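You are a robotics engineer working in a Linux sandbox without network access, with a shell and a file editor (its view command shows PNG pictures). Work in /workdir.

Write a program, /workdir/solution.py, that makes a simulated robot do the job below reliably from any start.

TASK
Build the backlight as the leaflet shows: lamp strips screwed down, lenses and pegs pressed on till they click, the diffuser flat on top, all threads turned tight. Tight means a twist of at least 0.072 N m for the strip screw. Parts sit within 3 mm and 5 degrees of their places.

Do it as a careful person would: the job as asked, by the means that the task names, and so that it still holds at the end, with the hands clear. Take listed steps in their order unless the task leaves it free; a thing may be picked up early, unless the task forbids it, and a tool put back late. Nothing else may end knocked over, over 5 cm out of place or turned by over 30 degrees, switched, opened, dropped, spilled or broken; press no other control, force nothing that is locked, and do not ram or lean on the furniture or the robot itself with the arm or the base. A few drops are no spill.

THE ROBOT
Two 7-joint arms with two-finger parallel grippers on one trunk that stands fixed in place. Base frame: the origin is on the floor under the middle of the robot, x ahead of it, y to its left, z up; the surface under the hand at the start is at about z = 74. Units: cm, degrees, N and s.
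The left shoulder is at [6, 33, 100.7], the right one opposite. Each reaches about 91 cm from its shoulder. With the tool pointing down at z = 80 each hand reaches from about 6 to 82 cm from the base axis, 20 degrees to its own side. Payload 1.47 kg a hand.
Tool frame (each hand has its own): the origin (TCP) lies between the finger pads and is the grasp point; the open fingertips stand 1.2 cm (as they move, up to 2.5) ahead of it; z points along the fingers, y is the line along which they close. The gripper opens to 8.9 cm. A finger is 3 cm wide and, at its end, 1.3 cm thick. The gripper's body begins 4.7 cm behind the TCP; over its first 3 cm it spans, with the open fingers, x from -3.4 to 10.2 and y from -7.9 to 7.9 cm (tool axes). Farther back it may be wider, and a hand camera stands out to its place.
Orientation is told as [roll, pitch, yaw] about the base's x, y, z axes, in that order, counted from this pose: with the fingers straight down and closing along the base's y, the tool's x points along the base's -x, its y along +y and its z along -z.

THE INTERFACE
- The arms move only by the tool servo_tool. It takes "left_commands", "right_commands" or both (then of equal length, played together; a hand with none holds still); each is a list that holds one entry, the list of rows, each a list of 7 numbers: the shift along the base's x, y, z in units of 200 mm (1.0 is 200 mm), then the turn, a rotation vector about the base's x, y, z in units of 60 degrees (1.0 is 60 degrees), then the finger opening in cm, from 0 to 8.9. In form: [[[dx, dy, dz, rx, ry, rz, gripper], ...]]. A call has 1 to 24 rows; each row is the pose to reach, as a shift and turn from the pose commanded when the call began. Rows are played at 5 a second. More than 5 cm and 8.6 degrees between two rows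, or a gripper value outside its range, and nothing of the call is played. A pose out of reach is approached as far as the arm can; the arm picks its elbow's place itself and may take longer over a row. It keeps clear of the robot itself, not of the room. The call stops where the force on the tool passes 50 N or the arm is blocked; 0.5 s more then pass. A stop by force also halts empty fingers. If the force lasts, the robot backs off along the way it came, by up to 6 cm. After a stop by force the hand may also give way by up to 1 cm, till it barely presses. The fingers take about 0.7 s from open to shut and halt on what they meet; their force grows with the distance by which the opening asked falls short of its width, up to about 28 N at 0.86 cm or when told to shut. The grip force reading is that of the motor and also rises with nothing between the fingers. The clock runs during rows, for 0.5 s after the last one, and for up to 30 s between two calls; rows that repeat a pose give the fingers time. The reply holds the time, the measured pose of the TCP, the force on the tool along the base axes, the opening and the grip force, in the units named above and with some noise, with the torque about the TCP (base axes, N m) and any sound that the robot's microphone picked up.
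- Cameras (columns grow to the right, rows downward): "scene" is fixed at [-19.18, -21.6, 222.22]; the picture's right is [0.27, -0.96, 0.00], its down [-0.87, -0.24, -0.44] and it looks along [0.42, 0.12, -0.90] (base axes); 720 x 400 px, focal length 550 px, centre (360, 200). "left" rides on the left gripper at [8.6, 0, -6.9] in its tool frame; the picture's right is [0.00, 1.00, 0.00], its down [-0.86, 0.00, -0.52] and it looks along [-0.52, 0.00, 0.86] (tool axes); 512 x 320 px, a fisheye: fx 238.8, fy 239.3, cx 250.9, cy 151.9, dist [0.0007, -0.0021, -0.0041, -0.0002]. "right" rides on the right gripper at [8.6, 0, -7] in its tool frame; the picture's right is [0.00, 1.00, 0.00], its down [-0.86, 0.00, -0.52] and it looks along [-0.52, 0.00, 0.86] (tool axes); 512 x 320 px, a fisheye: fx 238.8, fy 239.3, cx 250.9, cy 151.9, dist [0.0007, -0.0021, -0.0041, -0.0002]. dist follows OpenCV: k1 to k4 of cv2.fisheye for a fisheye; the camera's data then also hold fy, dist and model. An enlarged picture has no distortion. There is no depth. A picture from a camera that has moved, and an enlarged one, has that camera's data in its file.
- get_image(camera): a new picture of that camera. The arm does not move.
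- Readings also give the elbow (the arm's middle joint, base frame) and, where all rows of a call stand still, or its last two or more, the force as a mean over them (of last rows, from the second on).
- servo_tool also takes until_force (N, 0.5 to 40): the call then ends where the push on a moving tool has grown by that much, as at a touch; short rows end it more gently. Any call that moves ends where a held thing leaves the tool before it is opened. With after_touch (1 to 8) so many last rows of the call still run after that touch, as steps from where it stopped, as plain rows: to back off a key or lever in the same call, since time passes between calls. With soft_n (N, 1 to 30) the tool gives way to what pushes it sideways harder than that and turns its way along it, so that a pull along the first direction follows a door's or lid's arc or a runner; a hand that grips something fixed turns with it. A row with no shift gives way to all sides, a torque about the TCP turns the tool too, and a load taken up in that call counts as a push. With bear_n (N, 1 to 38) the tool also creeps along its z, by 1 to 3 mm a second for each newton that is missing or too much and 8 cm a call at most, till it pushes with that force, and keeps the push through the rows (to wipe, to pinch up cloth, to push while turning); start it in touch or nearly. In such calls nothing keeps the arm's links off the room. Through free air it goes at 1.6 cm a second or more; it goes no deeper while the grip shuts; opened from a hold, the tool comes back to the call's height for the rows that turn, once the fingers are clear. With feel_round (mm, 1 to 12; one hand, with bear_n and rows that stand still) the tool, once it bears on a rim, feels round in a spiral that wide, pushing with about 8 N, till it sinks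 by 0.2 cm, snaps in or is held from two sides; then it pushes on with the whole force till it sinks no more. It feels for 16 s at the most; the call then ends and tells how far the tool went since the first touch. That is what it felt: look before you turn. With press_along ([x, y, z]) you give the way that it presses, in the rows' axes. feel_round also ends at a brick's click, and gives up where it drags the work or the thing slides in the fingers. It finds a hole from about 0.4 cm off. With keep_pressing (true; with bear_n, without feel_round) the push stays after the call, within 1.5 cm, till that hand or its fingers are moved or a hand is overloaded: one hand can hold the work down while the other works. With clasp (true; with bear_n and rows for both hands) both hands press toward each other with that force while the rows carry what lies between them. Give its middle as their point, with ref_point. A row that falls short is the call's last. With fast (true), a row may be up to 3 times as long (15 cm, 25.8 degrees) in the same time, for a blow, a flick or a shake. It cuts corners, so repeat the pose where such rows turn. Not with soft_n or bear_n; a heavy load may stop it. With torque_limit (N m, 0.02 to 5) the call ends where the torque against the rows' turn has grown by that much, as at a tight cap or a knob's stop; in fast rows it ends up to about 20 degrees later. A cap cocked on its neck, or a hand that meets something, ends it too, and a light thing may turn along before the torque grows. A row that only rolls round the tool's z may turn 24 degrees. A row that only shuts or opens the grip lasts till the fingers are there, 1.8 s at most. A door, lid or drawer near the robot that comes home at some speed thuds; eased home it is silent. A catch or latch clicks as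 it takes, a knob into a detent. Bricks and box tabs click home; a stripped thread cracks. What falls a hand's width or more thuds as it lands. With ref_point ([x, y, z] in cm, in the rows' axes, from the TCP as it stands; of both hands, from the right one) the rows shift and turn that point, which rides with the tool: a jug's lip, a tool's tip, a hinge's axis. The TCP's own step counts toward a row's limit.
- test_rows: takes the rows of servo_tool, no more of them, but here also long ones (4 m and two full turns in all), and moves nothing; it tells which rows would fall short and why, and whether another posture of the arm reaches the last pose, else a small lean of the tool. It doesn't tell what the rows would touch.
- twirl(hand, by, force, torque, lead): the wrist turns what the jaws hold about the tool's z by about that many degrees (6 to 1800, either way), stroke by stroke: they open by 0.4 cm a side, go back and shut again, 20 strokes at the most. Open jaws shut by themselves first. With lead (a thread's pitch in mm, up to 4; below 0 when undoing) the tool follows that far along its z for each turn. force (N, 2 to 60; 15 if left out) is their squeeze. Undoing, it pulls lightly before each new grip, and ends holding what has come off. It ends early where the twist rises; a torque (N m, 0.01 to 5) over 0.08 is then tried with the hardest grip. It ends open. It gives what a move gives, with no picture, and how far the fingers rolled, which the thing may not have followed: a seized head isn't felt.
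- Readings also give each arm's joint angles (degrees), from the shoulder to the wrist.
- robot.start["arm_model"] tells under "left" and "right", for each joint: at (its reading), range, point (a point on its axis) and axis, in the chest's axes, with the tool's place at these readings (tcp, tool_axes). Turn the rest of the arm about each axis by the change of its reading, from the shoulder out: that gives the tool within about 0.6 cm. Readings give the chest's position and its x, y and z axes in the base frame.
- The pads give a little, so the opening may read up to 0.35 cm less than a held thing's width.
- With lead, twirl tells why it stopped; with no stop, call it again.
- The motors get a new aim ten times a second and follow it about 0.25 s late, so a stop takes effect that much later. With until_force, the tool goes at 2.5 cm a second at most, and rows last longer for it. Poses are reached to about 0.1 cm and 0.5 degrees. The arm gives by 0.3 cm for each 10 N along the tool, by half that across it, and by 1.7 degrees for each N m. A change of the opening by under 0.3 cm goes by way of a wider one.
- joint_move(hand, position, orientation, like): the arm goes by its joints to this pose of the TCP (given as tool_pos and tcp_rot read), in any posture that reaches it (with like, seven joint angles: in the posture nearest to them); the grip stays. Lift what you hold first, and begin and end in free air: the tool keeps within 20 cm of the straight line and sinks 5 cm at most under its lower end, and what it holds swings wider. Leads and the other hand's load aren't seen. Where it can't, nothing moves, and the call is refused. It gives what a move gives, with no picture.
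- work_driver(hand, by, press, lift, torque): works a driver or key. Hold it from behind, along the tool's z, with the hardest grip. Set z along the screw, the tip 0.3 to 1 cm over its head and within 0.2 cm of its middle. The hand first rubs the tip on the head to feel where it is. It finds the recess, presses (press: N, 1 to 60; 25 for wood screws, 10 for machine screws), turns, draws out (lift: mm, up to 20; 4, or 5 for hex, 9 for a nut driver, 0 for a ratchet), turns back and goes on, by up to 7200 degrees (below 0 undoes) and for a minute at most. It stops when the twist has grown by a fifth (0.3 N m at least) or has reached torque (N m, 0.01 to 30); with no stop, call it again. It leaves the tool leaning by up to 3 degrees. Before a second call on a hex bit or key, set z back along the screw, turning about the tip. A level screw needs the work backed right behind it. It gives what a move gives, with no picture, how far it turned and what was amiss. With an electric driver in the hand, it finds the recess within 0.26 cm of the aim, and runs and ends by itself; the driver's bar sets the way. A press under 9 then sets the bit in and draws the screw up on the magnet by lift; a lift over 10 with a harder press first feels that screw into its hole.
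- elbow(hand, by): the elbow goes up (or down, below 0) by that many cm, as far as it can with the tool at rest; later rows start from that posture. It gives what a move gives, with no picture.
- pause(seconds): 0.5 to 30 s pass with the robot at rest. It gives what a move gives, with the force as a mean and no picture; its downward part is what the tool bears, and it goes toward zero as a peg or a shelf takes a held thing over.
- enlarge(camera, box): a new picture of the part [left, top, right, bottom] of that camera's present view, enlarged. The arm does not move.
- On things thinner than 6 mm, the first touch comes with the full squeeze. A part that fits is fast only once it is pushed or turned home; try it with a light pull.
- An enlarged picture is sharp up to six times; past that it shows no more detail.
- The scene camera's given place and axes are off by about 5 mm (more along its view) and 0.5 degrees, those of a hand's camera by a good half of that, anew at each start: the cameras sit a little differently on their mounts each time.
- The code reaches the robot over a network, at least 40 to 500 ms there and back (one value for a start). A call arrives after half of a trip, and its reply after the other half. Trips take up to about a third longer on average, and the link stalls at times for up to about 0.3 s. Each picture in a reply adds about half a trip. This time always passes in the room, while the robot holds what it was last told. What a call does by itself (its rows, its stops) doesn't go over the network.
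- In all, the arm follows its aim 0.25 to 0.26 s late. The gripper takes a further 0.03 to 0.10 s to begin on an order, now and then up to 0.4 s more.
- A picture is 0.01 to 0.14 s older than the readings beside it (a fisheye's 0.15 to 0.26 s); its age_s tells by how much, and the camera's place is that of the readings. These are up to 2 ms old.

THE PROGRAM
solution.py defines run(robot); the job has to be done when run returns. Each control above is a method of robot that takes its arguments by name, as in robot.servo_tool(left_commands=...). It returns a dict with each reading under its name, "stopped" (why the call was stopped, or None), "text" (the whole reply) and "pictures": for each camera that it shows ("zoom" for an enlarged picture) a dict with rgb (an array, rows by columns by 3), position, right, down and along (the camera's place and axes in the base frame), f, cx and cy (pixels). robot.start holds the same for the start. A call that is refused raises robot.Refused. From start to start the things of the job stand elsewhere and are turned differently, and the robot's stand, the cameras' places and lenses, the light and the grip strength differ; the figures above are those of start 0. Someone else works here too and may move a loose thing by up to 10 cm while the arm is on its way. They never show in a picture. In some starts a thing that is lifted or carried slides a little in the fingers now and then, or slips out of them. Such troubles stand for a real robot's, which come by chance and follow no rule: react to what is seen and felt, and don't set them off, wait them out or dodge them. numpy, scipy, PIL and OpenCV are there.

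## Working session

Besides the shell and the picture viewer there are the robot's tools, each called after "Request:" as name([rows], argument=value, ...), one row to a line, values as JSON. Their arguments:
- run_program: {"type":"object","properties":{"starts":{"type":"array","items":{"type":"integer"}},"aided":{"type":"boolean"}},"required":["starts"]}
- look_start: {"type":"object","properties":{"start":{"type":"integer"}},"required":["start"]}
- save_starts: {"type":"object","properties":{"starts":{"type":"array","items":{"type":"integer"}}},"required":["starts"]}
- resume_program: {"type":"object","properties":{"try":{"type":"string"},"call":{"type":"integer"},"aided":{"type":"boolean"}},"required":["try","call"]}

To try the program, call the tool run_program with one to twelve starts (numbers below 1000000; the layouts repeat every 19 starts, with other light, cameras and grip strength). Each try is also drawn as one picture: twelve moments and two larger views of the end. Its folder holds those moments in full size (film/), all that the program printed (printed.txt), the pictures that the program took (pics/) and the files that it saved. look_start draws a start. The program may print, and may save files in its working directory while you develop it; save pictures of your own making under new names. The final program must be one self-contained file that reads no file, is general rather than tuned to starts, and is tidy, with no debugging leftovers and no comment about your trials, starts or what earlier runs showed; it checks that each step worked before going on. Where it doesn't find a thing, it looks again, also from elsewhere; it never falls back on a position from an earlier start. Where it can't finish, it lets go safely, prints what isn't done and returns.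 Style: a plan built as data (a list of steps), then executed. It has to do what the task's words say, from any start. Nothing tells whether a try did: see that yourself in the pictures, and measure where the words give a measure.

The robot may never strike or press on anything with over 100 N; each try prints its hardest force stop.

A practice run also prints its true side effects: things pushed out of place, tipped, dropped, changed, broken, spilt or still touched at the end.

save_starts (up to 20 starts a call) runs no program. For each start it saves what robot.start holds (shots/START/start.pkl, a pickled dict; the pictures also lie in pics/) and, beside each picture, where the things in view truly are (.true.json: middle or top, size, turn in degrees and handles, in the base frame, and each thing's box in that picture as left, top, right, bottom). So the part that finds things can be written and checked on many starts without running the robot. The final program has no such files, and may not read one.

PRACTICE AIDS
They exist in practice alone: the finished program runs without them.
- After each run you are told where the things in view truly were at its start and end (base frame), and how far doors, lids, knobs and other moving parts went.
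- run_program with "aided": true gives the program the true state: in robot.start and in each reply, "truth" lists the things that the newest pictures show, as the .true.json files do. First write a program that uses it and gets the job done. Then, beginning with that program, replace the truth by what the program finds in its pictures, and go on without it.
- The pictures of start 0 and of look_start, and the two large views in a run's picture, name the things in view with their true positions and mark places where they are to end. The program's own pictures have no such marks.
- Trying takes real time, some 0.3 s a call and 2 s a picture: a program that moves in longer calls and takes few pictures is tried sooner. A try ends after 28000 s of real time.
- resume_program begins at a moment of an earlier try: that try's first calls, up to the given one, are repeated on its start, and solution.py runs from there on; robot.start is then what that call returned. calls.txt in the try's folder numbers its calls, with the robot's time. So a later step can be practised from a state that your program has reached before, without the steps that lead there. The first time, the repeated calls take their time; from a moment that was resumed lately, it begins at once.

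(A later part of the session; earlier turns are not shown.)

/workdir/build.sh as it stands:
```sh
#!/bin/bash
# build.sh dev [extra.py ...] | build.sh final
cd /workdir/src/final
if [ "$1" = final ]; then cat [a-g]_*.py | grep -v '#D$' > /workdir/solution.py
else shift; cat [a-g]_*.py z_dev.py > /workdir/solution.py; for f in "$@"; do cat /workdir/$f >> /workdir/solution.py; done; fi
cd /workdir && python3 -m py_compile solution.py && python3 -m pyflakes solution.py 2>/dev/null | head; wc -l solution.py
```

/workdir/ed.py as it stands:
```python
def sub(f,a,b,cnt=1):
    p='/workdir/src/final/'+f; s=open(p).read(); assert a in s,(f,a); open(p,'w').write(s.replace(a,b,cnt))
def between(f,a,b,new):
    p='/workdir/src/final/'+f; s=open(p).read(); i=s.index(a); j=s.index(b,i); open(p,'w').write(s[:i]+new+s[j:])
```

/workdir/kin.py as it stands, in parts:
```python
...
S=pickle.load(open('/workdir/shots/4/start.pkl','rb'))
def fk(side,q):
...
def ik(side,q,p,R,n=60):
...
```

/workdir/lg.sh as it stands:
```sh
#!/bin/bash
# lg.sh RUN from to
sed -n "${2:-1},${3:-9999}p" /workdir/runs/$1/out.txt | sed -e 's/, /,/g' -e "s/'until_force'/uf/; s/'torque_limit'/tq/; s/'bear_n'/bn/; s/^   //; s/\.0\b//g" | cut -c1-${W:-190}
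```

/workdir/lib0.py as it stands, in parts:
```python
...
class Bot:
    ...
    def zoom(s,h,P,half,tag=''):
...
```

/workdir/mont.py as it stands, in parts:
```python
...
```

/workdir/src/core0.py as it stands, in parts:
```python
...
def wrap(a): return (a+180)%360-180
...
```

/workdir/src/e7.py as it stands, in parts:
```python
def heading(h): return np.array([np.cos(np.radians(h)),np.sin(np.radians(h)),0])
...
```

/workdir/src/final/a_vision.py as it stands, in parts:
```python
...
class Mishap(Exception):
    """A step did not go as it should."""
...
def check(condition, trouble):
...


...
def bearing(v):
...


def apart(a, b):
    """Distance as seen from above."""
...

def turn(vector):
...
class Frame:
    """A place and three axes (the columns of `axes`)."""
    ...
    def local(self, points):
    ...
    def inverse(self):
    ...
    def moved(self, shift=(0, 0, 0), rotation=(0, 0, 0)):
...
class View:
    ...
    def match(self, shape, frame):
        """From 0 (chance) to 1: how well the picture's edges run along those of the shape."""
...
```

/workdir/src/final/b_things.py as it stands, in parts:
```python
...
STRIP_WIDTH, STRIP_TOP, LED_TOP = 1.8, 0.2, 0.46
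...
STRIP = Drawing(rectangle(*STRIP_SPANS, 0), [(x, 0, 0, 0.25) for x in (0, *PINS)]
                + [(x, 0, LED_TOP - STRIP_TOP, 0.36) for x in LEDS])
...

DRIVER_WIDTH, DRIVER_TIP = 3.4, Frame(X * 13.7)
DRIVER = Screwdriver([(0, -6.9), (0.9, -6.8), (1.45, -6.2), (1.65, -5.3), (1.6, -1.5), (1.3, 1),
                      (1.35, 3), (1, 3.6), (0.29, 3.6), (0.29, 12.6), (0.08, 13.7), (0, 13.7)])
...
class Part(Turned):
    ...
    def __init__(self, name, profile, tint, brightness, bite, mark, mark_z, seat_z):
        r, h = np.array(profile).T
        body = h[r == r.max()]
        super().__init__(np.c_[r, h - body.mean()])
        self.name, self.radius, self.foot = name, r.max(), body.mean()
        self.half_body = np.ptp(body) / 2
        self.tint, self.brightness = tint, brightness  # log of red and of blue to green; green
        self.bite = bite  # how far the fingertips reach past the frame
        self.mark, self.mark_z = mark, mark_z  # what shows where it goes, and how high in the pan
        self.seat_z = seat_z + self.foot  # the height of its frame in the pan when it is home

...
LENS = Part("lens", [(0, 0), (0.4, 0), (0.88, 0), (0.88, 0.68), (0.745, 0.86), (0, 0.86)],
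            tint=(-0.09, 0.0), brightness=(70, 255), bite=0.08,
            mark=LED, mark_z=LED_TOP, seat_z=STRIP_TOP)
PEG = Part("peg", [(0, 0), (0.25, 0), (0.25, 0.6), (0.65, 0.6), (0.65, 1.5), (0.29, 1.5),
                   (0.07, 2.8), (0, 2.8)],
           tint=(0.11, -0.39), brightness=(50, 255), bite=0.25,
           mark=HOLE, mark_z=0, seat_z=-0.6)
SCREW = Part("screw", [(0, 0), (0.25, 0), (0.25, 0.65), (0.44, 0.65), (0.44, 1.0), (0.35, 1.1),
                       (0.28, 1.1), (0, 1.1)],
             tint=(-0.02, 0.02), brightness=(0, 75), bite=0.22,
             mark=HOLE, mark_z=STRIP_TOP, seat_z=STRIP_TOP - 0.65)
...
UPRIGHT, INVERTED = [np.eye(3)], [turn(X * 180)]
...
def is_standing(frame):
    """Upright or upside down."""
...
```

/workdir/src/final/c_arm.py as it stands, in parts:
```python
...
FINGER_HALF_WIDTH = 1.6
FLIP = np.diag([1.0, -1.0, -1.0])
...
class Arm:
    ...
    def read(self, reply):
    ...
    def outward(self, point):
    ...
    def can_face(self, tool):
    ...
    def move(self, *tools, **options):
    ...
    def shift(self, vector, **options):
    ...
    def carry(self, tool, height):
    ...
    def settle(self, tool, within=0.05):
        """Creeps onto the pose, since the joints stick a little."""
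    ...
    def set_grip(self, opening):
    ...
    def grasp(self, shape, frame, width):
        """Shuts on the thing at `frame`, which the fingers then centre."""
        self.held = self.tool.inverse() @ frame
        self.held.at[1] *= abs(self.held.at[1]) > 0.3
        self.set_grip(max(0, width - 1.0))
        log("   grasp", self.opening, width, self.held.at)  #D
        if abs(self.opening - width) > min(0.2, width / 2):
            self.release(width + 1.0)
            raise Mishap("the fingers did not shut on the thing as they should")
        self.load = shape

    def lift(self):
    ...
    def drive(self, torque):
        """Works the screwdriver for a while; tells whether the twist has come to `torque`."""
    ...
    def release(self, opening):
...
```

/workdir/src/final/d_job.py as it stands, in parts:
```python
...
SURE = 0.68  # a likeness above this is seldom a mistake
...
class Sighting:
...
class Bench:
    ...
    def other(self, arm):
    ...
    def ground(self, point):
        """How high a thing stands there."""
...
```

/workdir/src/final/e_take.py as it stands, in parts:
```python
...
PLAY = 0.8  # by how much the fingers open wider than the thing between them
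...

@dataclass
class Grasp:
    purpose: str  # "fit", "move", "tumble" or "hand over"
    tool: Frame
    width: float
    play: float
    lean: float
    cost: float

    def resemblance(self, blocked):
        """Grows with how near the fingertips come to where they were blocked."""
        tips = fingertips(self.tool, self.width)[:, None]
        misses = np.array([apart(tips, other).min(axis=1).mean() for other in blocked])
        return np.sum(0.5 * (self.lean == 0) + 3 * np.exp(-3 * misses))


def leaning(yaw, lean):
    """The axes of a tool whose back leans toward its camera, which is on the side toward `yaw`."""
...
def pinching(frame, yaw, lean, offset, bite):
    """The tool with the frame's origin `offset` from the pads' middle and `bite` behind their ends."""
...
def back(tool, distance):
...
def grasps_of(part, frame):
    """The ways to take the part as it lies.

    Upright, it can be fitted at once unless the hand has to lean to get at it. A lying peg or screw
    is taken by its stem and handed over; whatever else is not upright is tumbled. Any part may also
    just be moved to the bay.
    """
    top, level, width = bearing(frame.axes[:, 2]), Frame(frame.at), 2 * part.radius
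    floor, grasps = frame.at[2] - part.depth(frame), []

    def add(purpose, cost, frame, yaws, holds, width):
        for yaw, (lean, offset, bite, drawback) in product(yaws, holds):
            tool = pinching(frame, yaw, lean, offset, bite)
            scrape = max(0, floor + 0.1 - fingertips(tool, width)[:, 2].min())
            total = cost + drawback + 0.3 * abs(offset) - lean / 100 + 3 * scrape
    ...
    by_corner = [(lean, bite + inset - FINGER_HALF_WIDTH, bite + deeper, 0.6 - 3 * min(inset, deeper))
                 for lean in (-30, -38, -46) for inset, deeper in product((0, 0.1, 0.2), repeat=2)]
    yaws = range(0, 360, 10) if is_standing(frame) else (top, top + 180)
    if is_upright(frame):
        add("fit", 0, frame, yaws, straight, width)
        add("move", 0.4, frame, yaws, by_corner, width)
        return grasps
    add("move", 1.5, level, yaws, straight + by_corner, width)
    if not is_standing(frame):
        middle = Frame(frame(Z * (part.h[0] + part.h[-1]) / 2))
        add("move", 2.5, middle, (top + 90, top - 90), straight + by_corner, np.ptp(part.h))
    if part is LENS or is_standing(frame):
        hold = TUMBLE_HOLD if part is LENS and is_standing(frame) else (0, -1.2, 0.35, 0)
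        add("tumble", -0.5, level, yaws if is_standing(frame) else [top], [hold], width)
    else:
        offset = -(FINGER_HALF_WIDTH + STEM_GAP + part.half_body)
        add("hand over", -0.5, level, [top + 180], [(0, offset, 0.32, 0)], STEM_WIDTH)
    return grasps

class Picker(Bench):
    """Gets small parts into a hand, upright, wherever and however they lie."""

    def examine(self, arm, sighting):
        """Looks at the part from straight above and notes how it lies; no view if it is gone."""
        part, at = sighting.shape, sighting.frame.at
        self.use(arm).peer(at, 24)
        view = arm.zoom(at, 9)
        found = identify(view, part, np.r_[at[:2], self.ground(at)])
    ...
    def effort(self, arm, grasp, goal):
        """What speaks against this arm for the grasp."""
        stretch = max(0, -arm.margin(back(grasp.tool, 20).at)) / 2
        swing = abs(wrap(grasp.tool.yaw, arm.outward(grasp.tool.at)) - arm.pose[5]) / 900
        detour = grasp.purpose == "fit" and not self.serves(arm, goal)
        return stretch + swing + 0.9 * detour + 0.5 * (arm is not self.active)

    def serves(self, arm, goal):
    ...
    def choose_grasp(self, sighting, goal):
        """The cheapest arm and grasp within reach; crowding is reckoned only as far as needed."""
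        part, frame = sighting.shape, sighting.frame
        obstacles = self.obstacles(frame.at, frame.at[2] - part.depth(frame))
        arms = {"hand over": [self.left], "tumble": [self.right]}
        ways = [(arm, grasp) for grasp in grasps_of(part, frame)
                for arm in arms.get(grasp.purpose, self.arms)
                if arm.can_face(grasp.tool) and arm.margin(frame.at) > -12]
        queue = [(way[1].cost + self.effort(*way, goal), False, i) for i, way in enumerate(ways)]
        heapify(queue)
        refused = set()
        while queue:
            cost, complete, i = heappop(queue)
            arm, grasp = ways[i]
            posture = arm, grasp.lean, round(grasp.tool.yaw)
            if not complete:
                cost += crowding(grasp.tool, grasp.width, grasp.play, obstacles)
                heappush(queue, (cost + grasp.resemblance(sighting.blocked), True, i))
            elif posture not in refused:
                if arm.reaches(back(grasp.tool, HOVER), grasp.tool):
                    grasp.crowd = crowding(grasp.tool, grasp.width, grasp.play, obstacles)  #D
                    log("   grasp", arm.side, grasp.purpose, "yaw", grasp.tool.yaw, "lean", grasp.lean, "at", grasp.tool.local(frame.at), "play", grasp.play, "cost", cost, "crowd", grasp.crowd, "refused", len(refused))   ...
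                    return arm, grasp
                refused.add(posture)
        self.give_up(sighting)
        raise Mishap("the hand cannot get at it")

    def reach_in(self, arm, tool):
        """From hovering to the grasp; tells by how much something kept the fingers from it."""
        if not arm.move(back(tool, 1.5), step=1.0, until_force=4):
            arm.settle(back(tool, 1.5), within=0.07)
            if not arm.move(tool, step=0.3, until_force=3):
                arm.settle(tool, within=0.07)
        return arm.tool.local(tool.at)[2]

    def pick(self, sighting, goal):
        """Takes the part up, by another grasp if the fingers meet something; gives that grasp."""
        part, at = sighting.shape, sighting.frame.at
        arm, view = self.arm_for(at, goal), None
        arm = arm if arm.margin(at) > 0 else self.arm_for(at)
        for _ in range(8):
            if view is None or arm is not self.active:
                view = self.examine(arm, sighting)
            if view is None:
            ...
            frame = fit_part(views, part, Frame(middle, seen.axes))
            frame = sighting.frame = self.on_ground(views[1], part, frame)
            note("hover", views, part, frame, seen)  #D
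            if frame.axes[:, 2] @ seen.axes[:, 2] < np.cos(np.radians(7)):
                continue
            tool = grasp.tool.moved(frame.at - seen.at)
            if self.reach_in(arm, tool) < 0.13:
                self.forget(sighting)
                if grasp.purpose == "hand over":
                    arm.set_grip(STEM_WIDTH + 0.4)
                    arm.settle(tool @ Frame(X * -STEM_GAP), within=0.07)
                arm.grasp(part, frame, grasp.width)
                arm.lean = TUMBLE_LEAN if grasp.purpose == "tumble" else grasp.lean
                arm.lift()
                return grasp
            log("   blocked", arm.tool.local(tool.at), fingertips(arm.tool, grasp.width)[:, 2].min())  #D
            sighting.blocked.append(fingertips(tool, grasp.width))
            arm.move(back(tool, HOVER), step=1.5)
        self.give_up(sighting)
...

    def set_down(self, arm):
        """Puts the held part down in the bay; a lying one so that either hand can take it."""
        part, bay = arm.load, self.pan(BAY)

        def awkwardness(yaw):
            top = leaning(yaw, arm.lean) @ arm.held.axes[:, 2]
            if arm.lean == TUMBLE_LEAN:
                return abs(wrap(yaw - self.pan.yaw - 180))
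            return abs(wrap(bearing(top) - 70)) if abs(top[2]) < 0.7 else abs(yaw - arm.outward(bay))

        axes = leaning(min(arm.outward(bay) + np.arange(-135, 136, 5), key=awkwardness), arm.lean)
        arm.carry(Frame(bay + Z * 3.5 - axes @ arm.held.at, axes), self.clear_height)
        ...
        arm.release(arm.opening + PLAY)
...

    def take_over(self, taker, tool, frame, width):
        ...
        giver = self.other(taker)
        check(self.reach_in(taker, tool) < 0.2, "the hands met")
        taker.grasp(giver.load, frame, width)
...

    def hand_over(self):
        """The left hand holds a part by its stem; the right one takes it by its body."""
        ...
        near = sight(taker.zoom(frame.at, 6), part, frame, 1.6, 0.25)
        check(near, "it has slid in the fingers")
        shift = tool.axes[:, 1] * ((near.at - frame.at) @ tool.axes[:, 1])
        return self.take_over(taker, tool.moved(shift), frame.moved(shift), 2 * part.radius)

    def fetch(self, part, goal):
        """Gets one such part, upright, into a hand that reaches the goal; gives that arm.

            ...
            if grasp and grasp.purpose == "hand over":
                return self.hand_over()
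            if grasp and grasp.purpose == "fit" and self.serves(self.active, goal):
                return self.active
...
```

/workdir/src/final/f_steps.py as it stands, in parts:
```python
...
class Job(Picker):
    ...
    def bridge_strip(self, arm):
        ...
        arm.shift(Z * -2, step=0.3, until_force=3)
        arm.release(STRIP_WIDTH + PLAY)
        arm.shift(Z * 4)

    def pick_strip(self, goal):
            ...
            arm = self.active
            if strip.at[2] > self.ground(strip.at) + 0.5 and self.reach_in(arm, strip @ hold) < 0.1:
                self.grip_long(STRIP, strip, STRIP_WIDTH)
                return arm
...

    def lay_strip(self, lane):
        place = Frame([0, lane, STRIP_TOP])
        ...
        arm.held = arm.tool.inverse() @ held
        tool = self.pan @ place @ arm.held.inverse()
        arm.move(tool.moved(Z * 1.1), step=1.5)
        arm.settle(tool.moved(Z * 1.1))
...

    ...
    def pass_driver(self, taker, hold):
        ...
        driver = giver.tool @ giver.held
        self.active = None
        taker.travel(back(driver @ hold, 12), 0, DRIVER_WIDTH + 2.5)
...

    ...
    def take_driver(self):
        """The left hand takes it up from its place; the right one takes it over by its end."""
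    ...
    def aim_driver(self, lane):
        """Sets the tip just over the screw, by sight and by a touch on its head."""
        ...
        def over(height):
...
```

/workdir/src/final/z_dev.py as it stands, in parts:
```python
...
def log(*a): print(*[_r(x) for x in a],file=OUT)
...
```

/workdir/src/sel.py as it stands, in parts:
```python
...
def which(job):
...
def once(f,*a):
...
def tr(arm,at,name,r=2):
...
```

```bash
cd /workdir && cat kin.py; ls runs | tail -30; W=200 ./lg.sh 030_start16 | tail -42
```

```text
import pickle,numpy as np
from scipy.spatial.transform import Rotation as Rot
UP=np.array([0,0,1.]); DOWN=np.diag([-1.,1.,-1.])
S=pickle.load(open('/workdir/shots/4/start.pkl','rb'))
def fk(side,q):
    m=S['arm_model'][side]; R=np.eye(3); t=np.array([0,0,100.7]); P=[];A=[]
    for p,a,q0,qi in zip(m['point'],m['axis'],m['at'],q):
        p=np.array(p);a=np.array(a); P.append(R@p+t); A.append(R@a)
        r=Rot.from_rotvec(a*(qi-q0),degrees=True).as_matrix(); t=t+R@(p-r@p); R=R@r
    return R@m['tcp']+t,R@np.array(m['tool_axes']).T,np.array(P),np.array(A)
def ik(side,q,p,R,n=60):
    q=np.array(q,float); lo,hi=np.array(S['arm_model'][side]['range']).T
    for i in range(n):
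        p0,R0,P,A=fk(side,q); e=np.r_[p-p0,30*Rot.from_matrix(R@R0.T).as_rotvec()]
        if np.linalg.norm(e)<0.01: break
        J=np.vstack([np.cross(A,p0-P).T,30*A.T]); e*=min(1,5/np.linalg.norm(e))
        q=np.clip(q+np.degrees(J.T@np.linalg.solve(J@J.T+np.eye(6)*2,e)),lo,hi)
    return q,np.linalg.norm(e)
def pad(head,th,psi,flip=1):
    a=np.array([np.cos(np.radians(head)),np.sin(np.radians(head)),0]); b=np.cross(UP,a); th,psi=np.radians([th,psi])
    at=a*np.cos(th)-UP*np.sin(th); n=a*np.sin(th)+UP*np.cos(th); z=at*np.cos(psi)+b*np.sin(psi)
    return np.c_[flip*np.cross(n,z),flip*n,z]
def axes(rpy): return Rot.from_euler('xyz',rpy,degrees=True).as_matrix()@DOWN
if __name__=='__main__':
  for plate,pan in(([38,-47.1,0],[38.2,-15.7]),([38.9,-43.9,-8],[37.3,-11]),([42.7,-38.1,3],[39.3,-5.4]),([43.9,-58.7,5],[42.3,-26])):
    for flip in(1,-1):
      for psi in(20,40):
        print(plate,flip,psi)
        h=plate[2]; E=np.array([plate[0]-17.45*np.cos(np.radians(h)),plate[1]-17.45*np.sin(np.radians(h)),77])
        q=np.array(S['arm_model']['right']['at']); q[6]=(150 if flip==1 else 0)
        q,_=ik('right',q,E+[5,-12,10],axes([0,0,-70 if flip==1 else 110]),200)
        F=np.array([pan[0],pan[1]-17.45,77.2])
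        for p,R in((E,pad(h,50,psi,flip)),(E+[1,0,10],pad(h,17,psi,flip)),(E+[8,0,18],pad(45,17,psi,flip)),(F+[0,1,10],pad(90,17,psi,flip)),(F,pad(90,58,psi,flip))):
            q,e=ik('right',q,p-R[:,2]*1.5,R,200); P=fk('right',q)[2]
            print('   ',q.round(),round(e,2),'elbow',P[3].round(),'wrist',P[4].round(),'cam',(p-R[:,2]*9+R[:,0]*10).round())
027_start7
027_start8
028_start10
028_start12
028_start15
028_start16
028_start2
028_start7
028_start8
028_start9
029_start0
029_start10
029_start12
029_start13
029_start14
029_start15
029_start16
029_start17
029_start2
029_start5
029_start7
029_start8
030_start1
030_start10
030_start15
030_start16
030_start18
030_start4
030_start6
030_start9
locate DRIVER [45] [-0.13] [33.46,-26.9,76.01] y94.1 t0
locate DRIVER [46] [0.75] [41.07,3.56,76.01] y1.6 t0
sight DRIVER [47] [0.83] [41.06,3.47,76.01] y-0.1 t0 d [-0.01,-0.1,0]
sight DRIVER [48] [0] [41.1,3.47,76.01] y-0.1 t0 d [0.04,0.01,0]
long DRIVER [47,48] [0.87,0.02] [41.03,3.47,75.71] y-0.2 t2
> l {uf: 4} [41.05,3.57,78.89,-0.2,1.9,0] F [0.7,-0.6,-0.1] w 4.37 
settled 1 [0.01,-0,0.09,-0.1,-0.27,-0.23]
> l {uf: 3} [41.14,3.37,77.58,-0.1,2,-0.6] F [-0.2,-0.4,0.3] w 4.37 
settled 1 [0.01,0.04,0.04,0.1,0.03,0.37]
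grasp 3.33 3.4 [0.01,-0,1.75]
> l {uf: 4.5} [40.9,3.46,80.51,-0.1,2,-0.1] F [-0.9,-0.4,-0.5] w 3.33 
> r {uf: 4} [40.1,-2.67,98.39,25.1,0.3,0.3] F [0.5,-0.2,-0.4] w 5.9 
settled 2 [-0,0.01,-0.02,-0.13,-0.21,-0.2]
> r {uf: 3} [40.02,-2.23,97.1,25,-0.2,-0.1] F [1.1,-0.2,0.5] w 5.9 
settled 0 [0.01,-0.04,0.03,-0.03,0.19,0.2]
grasp 2.97 3.4 [-0.02,0,5.66]
!! MISHAP turn a screw tight the fingers did not shut on the thing as they should
> r {uf: 5} [40.14,-3.72,99.97,25.2,-0.4,0] F [0.5,-0.2,0] w 4.38 
> l {uf: 5} [39.97,4.41,93.99,-0.8,64.8,89.3] F [0.3,-0.4,-2.3] w 3.27 
> l {uf: 2.5} [41.33,3.49,77.55,0.3,2.1,-0.3] F [-0.9,-0.2,-0.8] w 3.27 STOP
== turn a screw tight (4.5,)
locate DRIVER [49] [-0.14] [33.56,-26.84,76.01] y94.1 t0
locate DRIVER [50] [0.75] [41.39,3.63,76.01] y1.4 t0
sight DRIVER [51] [0.82] [41.31,3.5,76.01] y-0.5 t0 d [-0.08,-0.13,0]
sight DRIVER [52] [0] [41.37,3.55,76.01] y-0.5 t0 d [0.06,0.05,0]
long DRIVER [51,52] [0.85,0.03] [41.28,3.54,75.69] y-0.7 t2
> l {uf: 4} [41.45,3.66,78.9,0,2.6,-0.6] F [-0.1,-0.7,0.1] w 4.4 
settled 2 [-0.03,-0.03,-0.01,0.29,0.03,0.02]
> l {uf: 3} [41.28,3.38,77.59,0.1,1.9,-0.6] F [0.1,0.4,0.1] w 4.4 
settled 4 [-0.05,-0.03,0.05,0.19,0.23,0.02]
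grasp 3.24 3.4 [-0.05,0,1.75]
> l {uf: 4.5} [41.29,3.65,80.47,-0.2,2,-0.7] F [-0.9,0,-0.1] w 3.24 
> r {uf: 4} [40.04,-3,98.61,25.1,0,0.2] F [0.4,-0.1,0.7] w 5.9 
settled 0 [0.05,-0.01,-0.01,-0.03,-0.07,-0]
> r {uf: 3} [40.03,-2.4,97.24,24.8,-0.4,0.3] F [-1.2,0.3,0.5] w 5.9 
settled 1 [-0.02,-0.03,0.01,-0.03,-0.07,-0]
grasp 3.01 3.4 [-0.01,0,5.67]
!! MISHAP turn a screw tight the fingers did not shut on the thing as they should
> r {uf: 5} [40.17,-3.75,99.99,25.4,-0.1,-0.1] F [0.9,0.4,0.1] w 4.38 
> l {uf: 5} [40.03,4.37,93.95,-0.5,65.1,90] F [0,1,-1] w 3.24 
> l {uf: 2.5} [41.55,3.52,77.52,-0.3,1.9,-0.7] F [0.4,0,0] w 3.24 STOP
> l {uf: 5} [41.44,3.49,85.63,-0.3,1.9,-0.7] F [1.2,-0.9,0.2] w 4.4 
```

```bash
cd /workdir && python3 - <<'E'
from kin import *
from dv import *
for s in ('left','right'): print(s,S['arm_model'][s]['range'],np.round(S['arm_model'][s]['at']))
def go(side,P0,P1,q):
    for t in np.linspace(0,1,15):
        P=P0+(P1-P0)*t
        R=Rotation.from_euler('xyz',P[3:],degrees=True).as_matrix()@FLIP
        q,e=ik(side,q,P[:3],R,100)
    return q,e
for side,sg in (('left',1),('right',-1)):
  q0=np.array(S['arm_model'][side]['at'])
  p,R,_,_=fk(side,q0)
  rpy=Rotation.from_matrix(R@FLIP).as_euler('xyz',degrees=True)
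  out=-44*sg
  rpy[2]=wrap(rpy[2],bearing(p-[6,33*sg,0])+sg*q0[6]); print(side,rpy)
  P0=np.r_[p,rpy]
  for name,end in [('roll90 camfront',[-90*sg,0,0]),('roll105',[-105*sg,0,0]),('roll75',[-75*sg,0,0]),('pitch75 camdown',[0,75,90*sg]),('pitch-75 camup',[0,-75,-90*sg]),('roll90 yaw in',[-90*sg,0,25*sg]),('roll90 yaw out',[-90*sg,0,-25*sg]),('roll90 camback',[90*sg,0,-180*sg]),('roll90 camback',[90*sg,0,180*sg])]:
    for at in [40,2.5*sg,92],[32,2.5*sg,92]:
      mid=np.r_[at,0,0,end[2]]
      q,e=go(side,P0,mid,q0); q,e=go(side,mid,np.r_[at,end],q)
      P=fk(side,q)[2]
      print('  ',name,at[0],q.round(),round(e,2),'elbow',P[3].round())
E
```

```text
left [[-175.0, 175.0], [-116.0, 118.0], [-175.0, 175.0], [-3.0, 181.0], [-175.0, 175.0], [-95.0, 178.0], [-175.0, 175.0]] [-57. -23.  47. 117.  17.  80. 165.]
right [[-175.0, 175.0], [-116.0, 118.0], [-175.0, 175.0], [-3.0, 181.0], [-175.0, 175.0], [-95.0, 178.0], [-175.0, 175.0]] [  27.   -1.    6.  115.    0.   66. -148.]
left [ 8.59322038e-03 -5.73072332e-03  1.80022918e+02]
   roll90 camfront 40 [-16.  15.  27. 145.  97.  80. -69.] 0.0 elbow [ 18.  34. 128.]
   roll90 camfront 32 [ 12.   3.   1. 159. 103.  86. -73.] 0.0 elbow [ 13.  31. 130.]
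   roll105 40 [-18.  30.  26. 141.  95.  91. -79.] 0.0 elbow [ 24.  37. 124.]
   roll105 32 [ 10.  20.   0. 155. 102. 104. -85.] 0.0 elbow [ 21.  30. 126.]
   roll75 40 [-14.   3.  30. 146.  95.  68. -58.] 0.0 elbow [ 13.  32. 130.]
   roll75 32 [ 15. -11.   6. 161. 101.  68. -59.] 0.0 elbow [  6.  33. 130.]
   pitch75 camdown 40 [-23.   3.  39. 146.  94.  67.  32.] 0.0 elbow [ 13.  32. 130.]
   pitch75 camdown 32 [ -1. -11.  21. 161. 102.  71.  31.] 0.0 elbow [  5.  31. 130.]
   pitch-75 camup 40 [  -5.    3.   20.  146.   95.   68. -148.] 0.0 elbow [ 12.  32. 130.]
   pitch-75 camup 32 [  28.  -11.   -7.  160.  100.   65. -150.] 0.0 elbow [  6.  34. 130.]
   roll90 yaw in 40 [ -3.   2.  24. 161. 135.  77. -78.] 0.01 elbow [ 12.  31. 130.]
   roll90 yaw in 32 [ 14. -10.  18. 174. 146.  79. -79.] 0.0 elbow [  5.  31. 130.]
   roll90 yaw out 40 [-28.  34.  41. 125.  64.  81. -56.] 0.0 elbow [ 25.  39. 123.]
   roll90 yaw out 32 [ -0.  17.  12. 140.  76.  92. -66.] 0.0 elbow [ 20.  32. 127.]
   roll90 camback 40 [ 105. -101. -108.  151.  -26.   12. -175.] 0.01 elbow [18. 59. 94.]
   roll90 camback 32 [  98.  -97. -117.  165.  -33.    5. -175.] 0.01 elbow [15. 61. 95.]
   roll90 camback 40 [-99. -38. 108. 147. 118. 117. 120.] 0.0 elbow [ 14.  15. 123.]
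   roll90 camback 32 [-76. -51.  96. 164. 131. 130. 126.] 0.01 elbow [  5.   9. 119.]
right [  0.           0.         180.02291831]
   roll90 camfront 40 [ 23.  14. -13. 145. 101.  89. -68.] 0.0 elbow [ 17. -29. 128.]
   roll90 camfront 32 [ 41.   4. -27. 160. 104.  87. -73.] 0.0 elbow [ 12. -31. 130.]
   roll105 40 [ 20.  27. -11. 141. 104. 107. -77.] 0.0 elbow [ 23. -28. 124.]
   roll105 32 [ 38.  22. -26. 155. 106. 113. -83.] 0.0 elbow [ 20. -25. 126.]
   roll75 40 [ 27.   3. -11. 146.  95.  70. -57.] 0.0 elbow [ 12. -31. 130.]
   roll75 32 [ 42. -11. -21. 160.  99.  63. -60.] 0.0 elbow [  7. -35. 130.]
   pitch75 camdown 40 [ 27.   3. -11. 146.  95.  70.  33.] 0.0 elbow [ 12. -31. 130.]
   pitch75 camdown 32 [ 37. -11. -16. 160. 100.  64.  30.] 0.0 elbow [  6. -34. 130.]
   pitch-75 camup 40 [  27.    3.  -12.  146.   95.   70. -147.] 0.0 elbow [ 12. -31. 130.]
   pitch-75 camup 32 [  48.  -12.  -27.  160.   99.   62. -150.] 0.0 elbow [  7. -36. 130.]
   roll90 yaw in 40 [ 45.   2. -23. 161. 136.  78. -77.] 0.01 elbow [ 12. -30. 130.]
   roll90 yaw in 32 [ 48. -10. -19. 174. 143.  76. -83.] 0.0 elbow [  7. -34. 130.]
   roll90 yaw out 40 [ 10.  27.  -0. 123.  76.  98. -61.] 0.0 elbow [ 24. -30. 125.]
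   roll90 yaw out 32 [ 21.  17. -10. 139.  79.  98. -67.] 0.0 elbow [ 19. -29. 127.]
   roll90 camback 40 [ 105. -101. -108.  151.  -26.   12. -175.] 0.01 elbow [ 18. -59.  94.]
   roll90 camback 32 [  98.  -97. -117.  165.  -33.    5. -175.] 0.01 elbow [ 15. -61.  95.]
   roll90 camback 40 [-48.  26.  60. 145.  91.  66. 110.] 0.0 elbow [ 20. -41. 126.]
   roll90 camback 32 [-76. -51.  96. 164. 131. 130. 126.] 0.01 elbow [  5.  -9. 119.]
```

```bash
cd /workdir && python3 - <<'E'
import glob,re,collections,numpy as np
D=collections.defaultdict(list)
for f in sorted(glob.glob('runs/0[23]*/out.txt')):
    for l in open(f):
        m=re.match(r'\s+grasp ([\d.]+) ([\d.]+) \[',l)
        if m: D[m[2]].append(float(m[1]))
for k,v in D.items(): print(k,len(v),collections.Counter(np.round(v,2).tolist()).most_common() if len(v)>12 else sorted(v))
E
grep -h "fits \[" runs/030_start{1,6}/out.txt | head -60 | tr -d '\n' | cut -c1-2500; echo; grep -h "X put\|X cycle" runs/030_start{1,6}/out.txt | cut -c1-120
```

```text
0.2 13 [(0.22, 3), (0.19, 3), (0.2, 2), (0.21, 2), (0.18, 1), (0.03, 1), (0.23, 1)]
1.3 54 [(1.28, 13), (1.27, 10), (1.29, 8), (1.31, 5), (1.32, 5), (1.3, 4), (1.26, 4), (1.33, 3), (1.25, 2)]
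0.5 3 [0.41, 0.42, 0.43]
1.8 85 [(1.8, 22), (1.81, 13), (1.79, 12), (1.82, 10), (1.78, 10), (1.77, 4), (1.83, 4), (0.75, 2), (0.73, 1), (0.69, 1), (0.83, 1), (0.76, 1), (0.74, 1), (0.77, 1), (1.31, 1), (1.06, 1)]
1.76 98 [(1.76, 16), (1.75, 13), (1.8, 13), (1.81, 11), (1.82, 10), (1.77, 8), (1.79, 8), (1.78, 7), (1.73, 3), (1.74, 3), (1.83, 2), (0.86, 1), (0.92, 1), (1.69, 1), (1.32, 1)]
1.5 7 [1.37, 1.38, 1.39, 1.39, 1.4, 1.41, 1.76]
0.88 43 [(0.88, 17), (0.87, 5), (0.91, 4), (0.89, 4), (0.9, 3), (0.86, 3), (0.92, 2), (0.93, 1), (0.01, 1), (0.0, 1), (0.94, 1), (0.95, 1)]
3.4 20 [(3.01, 3), (3.29, 2), (2.95, 2), (2.97, 2), (3.24, 2), (3.27, 2), (3.31, 1), (2.94, 1), (3.33, 1), (3.25, 1), (3.0, 1), (2.92, 1), (3.22, 1)]
      fits [(0, 0.92), (2, 0.92), (180, 0.66)]      fits [(0, 0.69), (1, 0.7), (180, 0.46)]      fits [(0, 0.95), (1, 0.96), (180, 0.76)]      fits [(90, 0.8), (90, 0.57)]      fits [(0, 0.91), (1, 0.91), (180, 0.75)]      fits [(0, 0.79), (2, 0.66), (180, 0.68)]      fits [(0, 0.77), (21, 0.62), (180, 0.65)]      fits [(0, 0.66), (12, 0.64), (180, 0.65)]      fits [(0, 0.96), (0, 0.96), (180, 0.73)]      fits [(0, 0.93), (1, 0.93), (180, 0.75)]      fits [(0, 0.68), (1, 0.69), (180, 0.5)]      fits [(91, 0.8), (93, 0.46)]      fits [(180, 0.93), (0, 0.54), (22, 0.61)]      fits [(180, 0.88), (0, 0.48), (29, 0.56)]      fits [(180, 0.89), (0, 0.5), (20, 0.58)]      fits [(180, 0.93), (0, 0.51), (12, 0.57)]      fits [(180, 0.92), (0, 0.51), (12, 0.57)]      fits [(180, 0.89), (0, 0.51), (18, 0.58)]

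X cycle 1 (11, -0.65, 0.2, 0) -70
X put move [([39.7, 3.2, 75.3], 98.0, 0, 74.9)]
X cycle 0 (11, -0.65, 0.2, 0) -70
X put fit [([40.4, 1.9, 75.8], 22.0, 90, 74.5), ([39.5, 3.5, 75.3], 99.0, 0, 74.9)]
X cycle 1 (14, -0.5, 0.14, 0) -72
X put move [([39.7, 3.3, 76.7], 158.0, 90, 75.4), ([39.6, 3.6, 75.3], 98.0, 0, 74.9)]
X put move [([39.8, 1.3, 75.3], 174.0, 0, 74.9), ([39.6, 3.5, 75.3], 98.0, 0, 74.9), ([39.1, -0.5, 75.3], 121.0, 180, 74
X put move [([39.8, 1.3, 75.3], 174.0, 0, 74.9), ([39.5, 3.1, 75.3], 150.0, 0, 74.9), ([39.1, -0.5, 75.3], 121.0, 180, 7
X put move [([39.5, 1.1, 75.3], 175.0, 0, 74.9), ([39.6, 3.1, 75.3], -167.0, 0, 74.9), ([39.1, -0.6, 75.3], 124.0, 180, 
X cycle 0 (14, -0.5, 0.14, 0) -72
X put fit [([39.5, 1.1, 75.3], 176.0, 0, 74.9), ([39.6, 3.1, 75.3], -122.0, 0, 74.9), ([39.1, -0.6, 75.3], 124.0, 180, 7
X cycle 1 (11, -0.65, 0.2, 0) -70
X cycle 0 (11, -0.65, 0.2, 0) -70
X put fit [([47.1, -7.5, 75.3], -11.0, 0, 74.9)]
X cycle 1 (8, -0.9, 0.2, 0) -73
X put tumble [([46.8, -7.8, 75.8], -8.0, 90, 74.5)]
X put tumble [([47.3, -7.8, 75.3], -55.0, 180, 74.9)]
X put fit [([47.2, -7.5, 75.3], -114.0, 180, 74.9)]
X cycle 0 (8, -0.9, 0.2, 0) -73
X put tumble [([47.1, -6.4, 75.3], -31.0, 180, 74.9)]
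X put tumble [([47.2, -6.3, 75.3], -27.0, 180, 74.9)]
X put tumble [([47.1, -6.5, 75.3], -1.0, 180, 74.9)]
X put tumble [([47.2, -6.5, 75.3], -11.0, 180, 74.9)]
X put tumble [([47.1, -6.3, 75.3], -11.0, 180, 74.9)]
```

```bash
cd /workdir && grep -h "strip height" runs/02[7-9]*/out.txt runs/030*/out.txt | sed 's/.*\[//; s/\]//' | tr '\n' ';'; echo; grep -h "strip ends" runs/02[7-9]*/out.txt runs/030*/out.txt | sed 's/.*\[//; s/\]//' | tr '\n' ';'
cp -r src/final src/final_030
python3 - <<'E'
exec(open('ed.py').read())
sub('b_things.py','DRIVER_WIDTH, DRIVER_TIP = 3.4,','DRIVER_WIDTH, DRIVER_TIP = 3.2,')
sub('b_things.py','''        self.half_body = np.ptp(body) / 2
''','''        self.half_body, self.foot_width = np.ptp(body) / 2, 2 * r[h == 0].max()
''')
between('c_arm.py','        self.set_grip(max(0, width - 1.0))','        self.load = shape','''        self.set_grip(max(0, width - 1.2))
        log("   grasp", self.opening, width, self.held.at)  #D
        if abs(self.opening - width) > (0.4 if shape in (STRIP, DRIVER) else min(0.2, width / 2)):
            self.release(width + 1.0)
            raise Mishap("the fingers did not shut on the thing as they should")
''')
between('e_take.py','BAY = ','@dataclass','''BAYS = [(x, 0, 0) for x in (-8.5, 0, 8.5)]  # pieces of the pan's floor that stay free
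OVERLAP = 0.33  # how much of its foot a hand takes of a part that it will hand over
STEM_GAP = 0.45  # fingers come down round a stem this far from the body, then slide up to it


''')
sub('e_take.py','''  # "fit", "move", "tumble" or "hand over"''','''  # "fit", "move" or "hand over"''')
sub('e_take.py','''    Upright, it can be fitted at once unless the hand has to lean to get at it. A lying peg or screw
    is taken by its stem and handed over; whatever else is not upright is tumbled. Any part may also
    just be moved to the bay.
''','''    Upright, it can be fitted at once unless the hand has to lean to get at it. Otherwise it is
    taken by its foot and handed over. Any part may also just be moved to a bay.
''')
between('e_take.py','''    if not is_standing(frame):
        middle = Frame(frame(Z''','class Picker','''    if is_standing(frame):
        by_foot = [(0, offset, OVERLAP - part.foot, 0) for _, offset, _, _ in straight]
        add("hand over", -0.5, level, yaws, by_foot, part.foot_width)
        return grasps
    middle = Frame(frame(Z * (part.h[0] + part.h[-1]) / 2))
    add("move", 2.5, middle, (top + 90, top - 90), straight + by_corner, np.ptp(part.h))
    offset = -FINGER_HALF_WIDTH - part.half_body + (OVERLAP if part is LENS else -STEM_GAP)
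    add("hand over", -0.5, level, [top + 180], [(0, offset, bite, 0)], part.foot_width)
    return grasps


''')
sub('e_take.py','''        detour = grasp.purpose == "fit" and not self.serves(arm, goal)
''','''        fitter = self.other(arm) if grasp.purpose == "hand over" else arm
        detour = grasp.purpose != "move" and not self.serves(fitter, goal)
''')
between('e_take.py','        arms = {"hand over"','                if arm.can_face(grasp.tool)','''        ways = [(arm, grasp) for arm, grasp in product(self.arms, grasps_of(part, frame))
''')
between('e_take.py','    def reach_in','    def pick(','''    def reach_in(self, arm, tool, relief=0.1):
        """From hovering to the grasp; tells by how much something kept the fingers from it.

        After a touch they draw back by `relief`, so that they do not jam as they shut.
        """
        for stop, step, force in (back(tool, 1.5), 1.0, 4), (tool, 0.3, 3):
            if arm.move(stop, step=step, until_force=force):
                short = arm.tool.local(tool.at)[2]
                arm.move(back(arm.tool, relief))
                return short
            arm.settle(stop, within=0.07)
        return 0.0

''')
between('e_take.py','''                if grasp.purpose == "hand over":
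                    arm.set_grip''','                arm.lift()','''                if grasp.purpose == "hand over" and part is not LENS and not is_standing(frame):
                    arm.set_grip(grasp.width + 0.4)
                    arm.settle(tool @ Frame(X * -STEM_GAP), within=0.07)
                arm.grasp(part, frame, grasp.width)
                arm.lean = grasp.lean
''')
between('e_take.py','    def set_down','        axes = leaning(min(','''    def set_down(self, arm):
        """Puts the held part down in a free bay; a lying one so that either hand can take it."""
        part = arm.load
        bay = min(self.pan(BAYS), key=lambda bay: sum(
            apart(s.frame.at, bay) < 3.5 for s in self.sightings if s.likeness > SURE))

        def awkwardness(yaw):
            top = leaning(yaw, arm.lean) @ arm.held.axes[:, 2]
            return abs(wrap(bearing(top) - 70)) if abs(top[2]) < 0.7 else abs(yaw - arm.outward(bay))

''')
sub('e_take.py','check(self.reach_in(taker, tool) < 0.2, "the hands met")','check(self.reach_in(taker, tool, relief=0) < 0.25, "the hands met")')
between('e_take.py','    def hand_over','        self.active = None','''    def hand_over(self, giver):
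        """The giver holds a part by its foot; the other hand takes it by its body, from its top."""
        taker, part, sign = self.other(giver), giver.load, giver.sign
        axes = turn(X * -105 * sign) @ FLIP if is_standing(giver.held) else leaning(90 * sign, 45)
        meeting = self.pan([-9, 0, 16])
        giver.carry(Frame(meeting - axes @ giver.held.at, axes), meeting[2] - 3)
        frame = giver.tool @ giver.held
        tool = pinching(frame, -90 * sign, 0, 0, part.bite)
''')
sub('e_take.py','''        check(near, "it has slid in the fingers")
        shift''','''        check(near, "it has slid in the fingers")
        log("   meeting", tool.local(near.at) - tool.local(frame.at))  #D
        shift''')
sub('e_take.py','''                return self.hand_over()
            if grasp and grasp.purpose == "fit" and''','''                self.hand_over(self.active)
            if grasp and grasp.purpose != "move" and''')
sub('f_steps.py','''            if strip.at[2] > self.ground(strip.at) + 0.5 and self.reach_in(arm, strip @ hold) < 0.1:
''','''            propped = strip.at[2] > self.ground(strip.at) + 0.5 and len(self.fumbles) % 2 == 0
            if propped and self.reach_in(arm, strip @ hold) < 0.1:
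''')
sub('f_steps.py','''    def lay_strip(self, lane):''','''    def lower_strip(self, arm, tool):
        """Down onto the pins; if it lands on top of them, it is rubbed round till it sinks."""
        arm.move(tool.moved(Z * 1.1), step=1.5)
        arm.settle(tool.moved(Z * 1.1))
        arm.shift(Z * -1.3, step=0.2, until_force=3)
        for radius in 0.1, 0.17, 0.25, 0.25:
            height = arm.tool.at[2] - tool.at[2]
            log("   strip height", arm.tool.at - tool.at)  #D
            if height < 0.2:
                return
            arm.move(*[tool.moved(radius * heading(angle) + Z * height, Z * 4 * radius * np.sin(k))
                       for k, angle in enumerate(range(0, 1000, 50))], tool.moved(Z * height), bear_n=2)
        raise Mishap("the strip does not sink onto its pins")

    def lay_strip(self, lane):''')
between('f_steps.py','''        tool = self.pan @ place @ arm.held.inverse()
        arm.move(tool.moved(Z * 1.1)''','        arm.release(STRIP_WIDTH + PLAY)\n        arm.shift(Z * 4)\n        view','''        self.lower_strip(arm, self.pan @ place @ arm.held.inverse())
''')
E
grep -n "TUMBLE\|BAY\b\|STEM_WIDTH" src/final/*
```

```text
-0.01, -0.01, 0.15;0.01, -0.01, 0.27;-0.0, -0.03, 0.22;0.04, 0.02, 0.14;0.06, 0.05, 0.41;0.03, -0.02, 0.34;0.04, 0.01, 0.18;-0.01, -0.01, 0.17;0.0, -0.07, 0.18;-0.02, 0.0, 0.11;-0.01, -0.03, 0.22;0.06, -0.1, 0.41;0.01, 0.04, 0.19;-0.01, 0.03, 0.11;-0.03, -0.03, 0.2;-0.02, -0.05, 0.18;0.02, -0.02, 0.32;0.02, 0.04, 0.15;-0.05, 0.05, 0.21;0.0, -0.08, 0.19;0.02, 0.01, 0.26;0.03, -0.09, 0.35;0.05, 0.02, 0.37;0.01, -0.04, 0.1;0.02, -0.05, 0.36;0.01, -0.01, 0.2;0.0, 0.03, 0.15;-0.04, 0.03, 0.48;0.01, -0.04, 0.03;0.03, 0.01, 0.13;0.03, -0.03, 0.31;0.03, -0.01, 0.18;-0.02, 0.02, 0.21;0.02, -0.01, 0.21;-0.06, -0.02,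 0.11;-0.0, -0.01, 0.1;0.04, -0.08, 0.17;-0.04, -0.08, 0.48;-0.03, 0.04, -0.02;-0.04, 0.02, 0.49;-0.02, 0.03, 0.41;-0.01, 0.0, 0.2;-0.02, -0.03, 0.15;0.01, -0.0, 0.15;0.0, -0.02, 0.15;-0.01, -0.0, 0.24;-0.04, -0.02, 0.13;-0.01, -0.06, 0.28;-0.01, -0.05, 0.19;0.03, -0.01, 0.23;-0.01, 0.01, -0.05;0.05, -0.03, 0.53;0.0, 0.03, 0.08;-0.01, -0.01, 0.18;0.02, 0.02, 0.13;-0.03, -0.09, 0.21;0.01, -0.02, 0.16;
0.04, 0.02;0.05, 0.04;0.0, 0.06;0.02, 0.03;0.04, 0.07;0.03, 0.01;0.02, 0.05;0.04, 0.02;0.03, 0.03;0.05, 0.05;0.03, 0.01;0.05, 0.12;0.02, 0.04;0.02, 0.03;0.05, 0.03;0.02, 0.01;0.03, 0.07;0.02, 0.04;0.02, 0.06;0.01, 0.02;0.02, 0.05;0.01, 0.01;0.02, 0.06;0.03, 0.05;0.01, 0.05;0.03, 0.06;0.04, 0.06;0.03, 0.2;0.04, 0.06;0.05, 0.05;0.04, 0.01;0.04, 0.03;0.01, 0.06;0.02, 0.05;0.01, 0.02;0.01, 0.02;0.0, 0.01;0.03, 0.03;0.05, 0.07;0.04, 0.23;0.04, 0.02;0.04, 0.03;0.01, 0.02;0.02, 0.04;0.04, 0.03;0.03, 0.05;0.02, 0.03;0.03, 0.03;0.01, 0.04;0.0, 0.01;0.01, 0.01;0.27, 0.27;0.04, 0.06;0.02, 0.03;0.05, 0.03;0.04, 0.06;0.01, 0.01;
```

```bash
cd /workdir && python3 - <<'E'
exec(open('ed.py').read())
between('f_steps.py','        for radius in 0.1, 0.17','    def lay_strip','''        for radius in 0.12, 0.22:
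            height = arm.tool.at[2] - tool.at[2]
            log("   strip height", arm.tool.at - tool.at)  #D
            if height > 0.3:
                rub = [tool.moved(radius * heading(50 * k) + Z * height, Z * 4 * radius * np.sin(1.3 * k))
                       for k in range(20)]
                arm.move(*rub, tool.moved(Z * height), bear_n=2)
        log("   strip height", arm.tool.at - tool.at)  #D

''')
E
cat > src/t9.py <<'E'
ATTEMPTS=3
def dev_tight(job,arm,hole): log('X screw',tr(arm,hole,'screw'),[(t['centre'],t['yaw']) for t in arm.zoom(hole,9).picture['truth'] if 'pan' in t['name']])
def ladder(job):
    for tq in .16,.22,.3,.45:
        job.aim_driver(4.5); job.right.drive(tq); job.right.shift(Z*3,step=1); dev_tight(job,job.right,job.pan([0,4.5,0]))
def first(job):
    job.take_driver()
    for tq in .05,.08:
      for k in range(2):
        job.aim_driver(4.5); t=job.right.drive(tq); job.right.shift(Z*3,step=1); dev_tight(job,job.right,job.pan([0,4.5,0]))
        if t: break
def put(job,part,tag):
    at=(job.active.tool@job.active.held).at
    job.set_down(job.active); log('X',tag,tr(job.active,job.sightings[-1].frame.at,part.name,5))
def invert(job):
    b=LENS.bite; LENS.bite=-0.01
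    try: a=job.fetch(LENS,job.pan([-8,0,0]))
    finally: LENS.bite=b
    a.held=a.held@Frame(axes=INVERTED[0]); job.hand_over(a); put(job,LENS,'inverted')
def topple(job,part,lean):
    global grasps_of
    g0=grasps_of
    grasps_of=lambda p,f:[g for g in g0(p,f) if g.purpose=='fit' and abs(g.tool.local(f.at)[0]+1.2)<.1]
    try: a=job.fetch(part,job.pan([-8,0,0]))
    finally: grasps_of=g0
    axes=leaning(job.pan.yaw+180,lean); bay=job.pan(BAYS[0])
    a.carry(Frame(bay+Z*3.5-axes@a.held.at,axes),job.clear_height)
    a.shift(Z*-1.8,step=1.0,until_force=3) or a.shift(Z*-2,step=.12,until_force=2)
    job.sightings.append(Sighting(part,a.tool@a.held,1.0))
    a.release(a.opening+PLAY); a.move(back(a.tool,4),step=1.5); log('X toppled',tr(a,bay,part.name,5))
def right_it(job,part,x):
    job.fetch(part,job.pan([x,0,0])); put(job,part,'righted')
def dev_filter(job,plan):
    k=which(job)
    if k in (1,6):
        job.wanted.update({STRIP:0,SCREW:0,PEG:0,LENS:1})
        return [plan[0],once(invert),once(right_it,LENS,10),once(topple,LENS,-72),once(right_it,LENS,10),once(invert),once(right_it,LENS,-10)]
    job.wanted.update({STRIP:1,SCREW:1,PEG:0,LENS:0})
    if k in (15,18): return [plan[0],plan[1],once(topple,SCREW,-55),plan[3]]
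    if k in (16,10): return [plan[0],plan[1],plan[3],once(first),once(ladder),plan[7]]
    return [plan[0],plan[1],plan[3],plan[5],plan[7]]
E
./build.sh dev src/sel.py src/t9.py
```

```text
1935 solution.py
```

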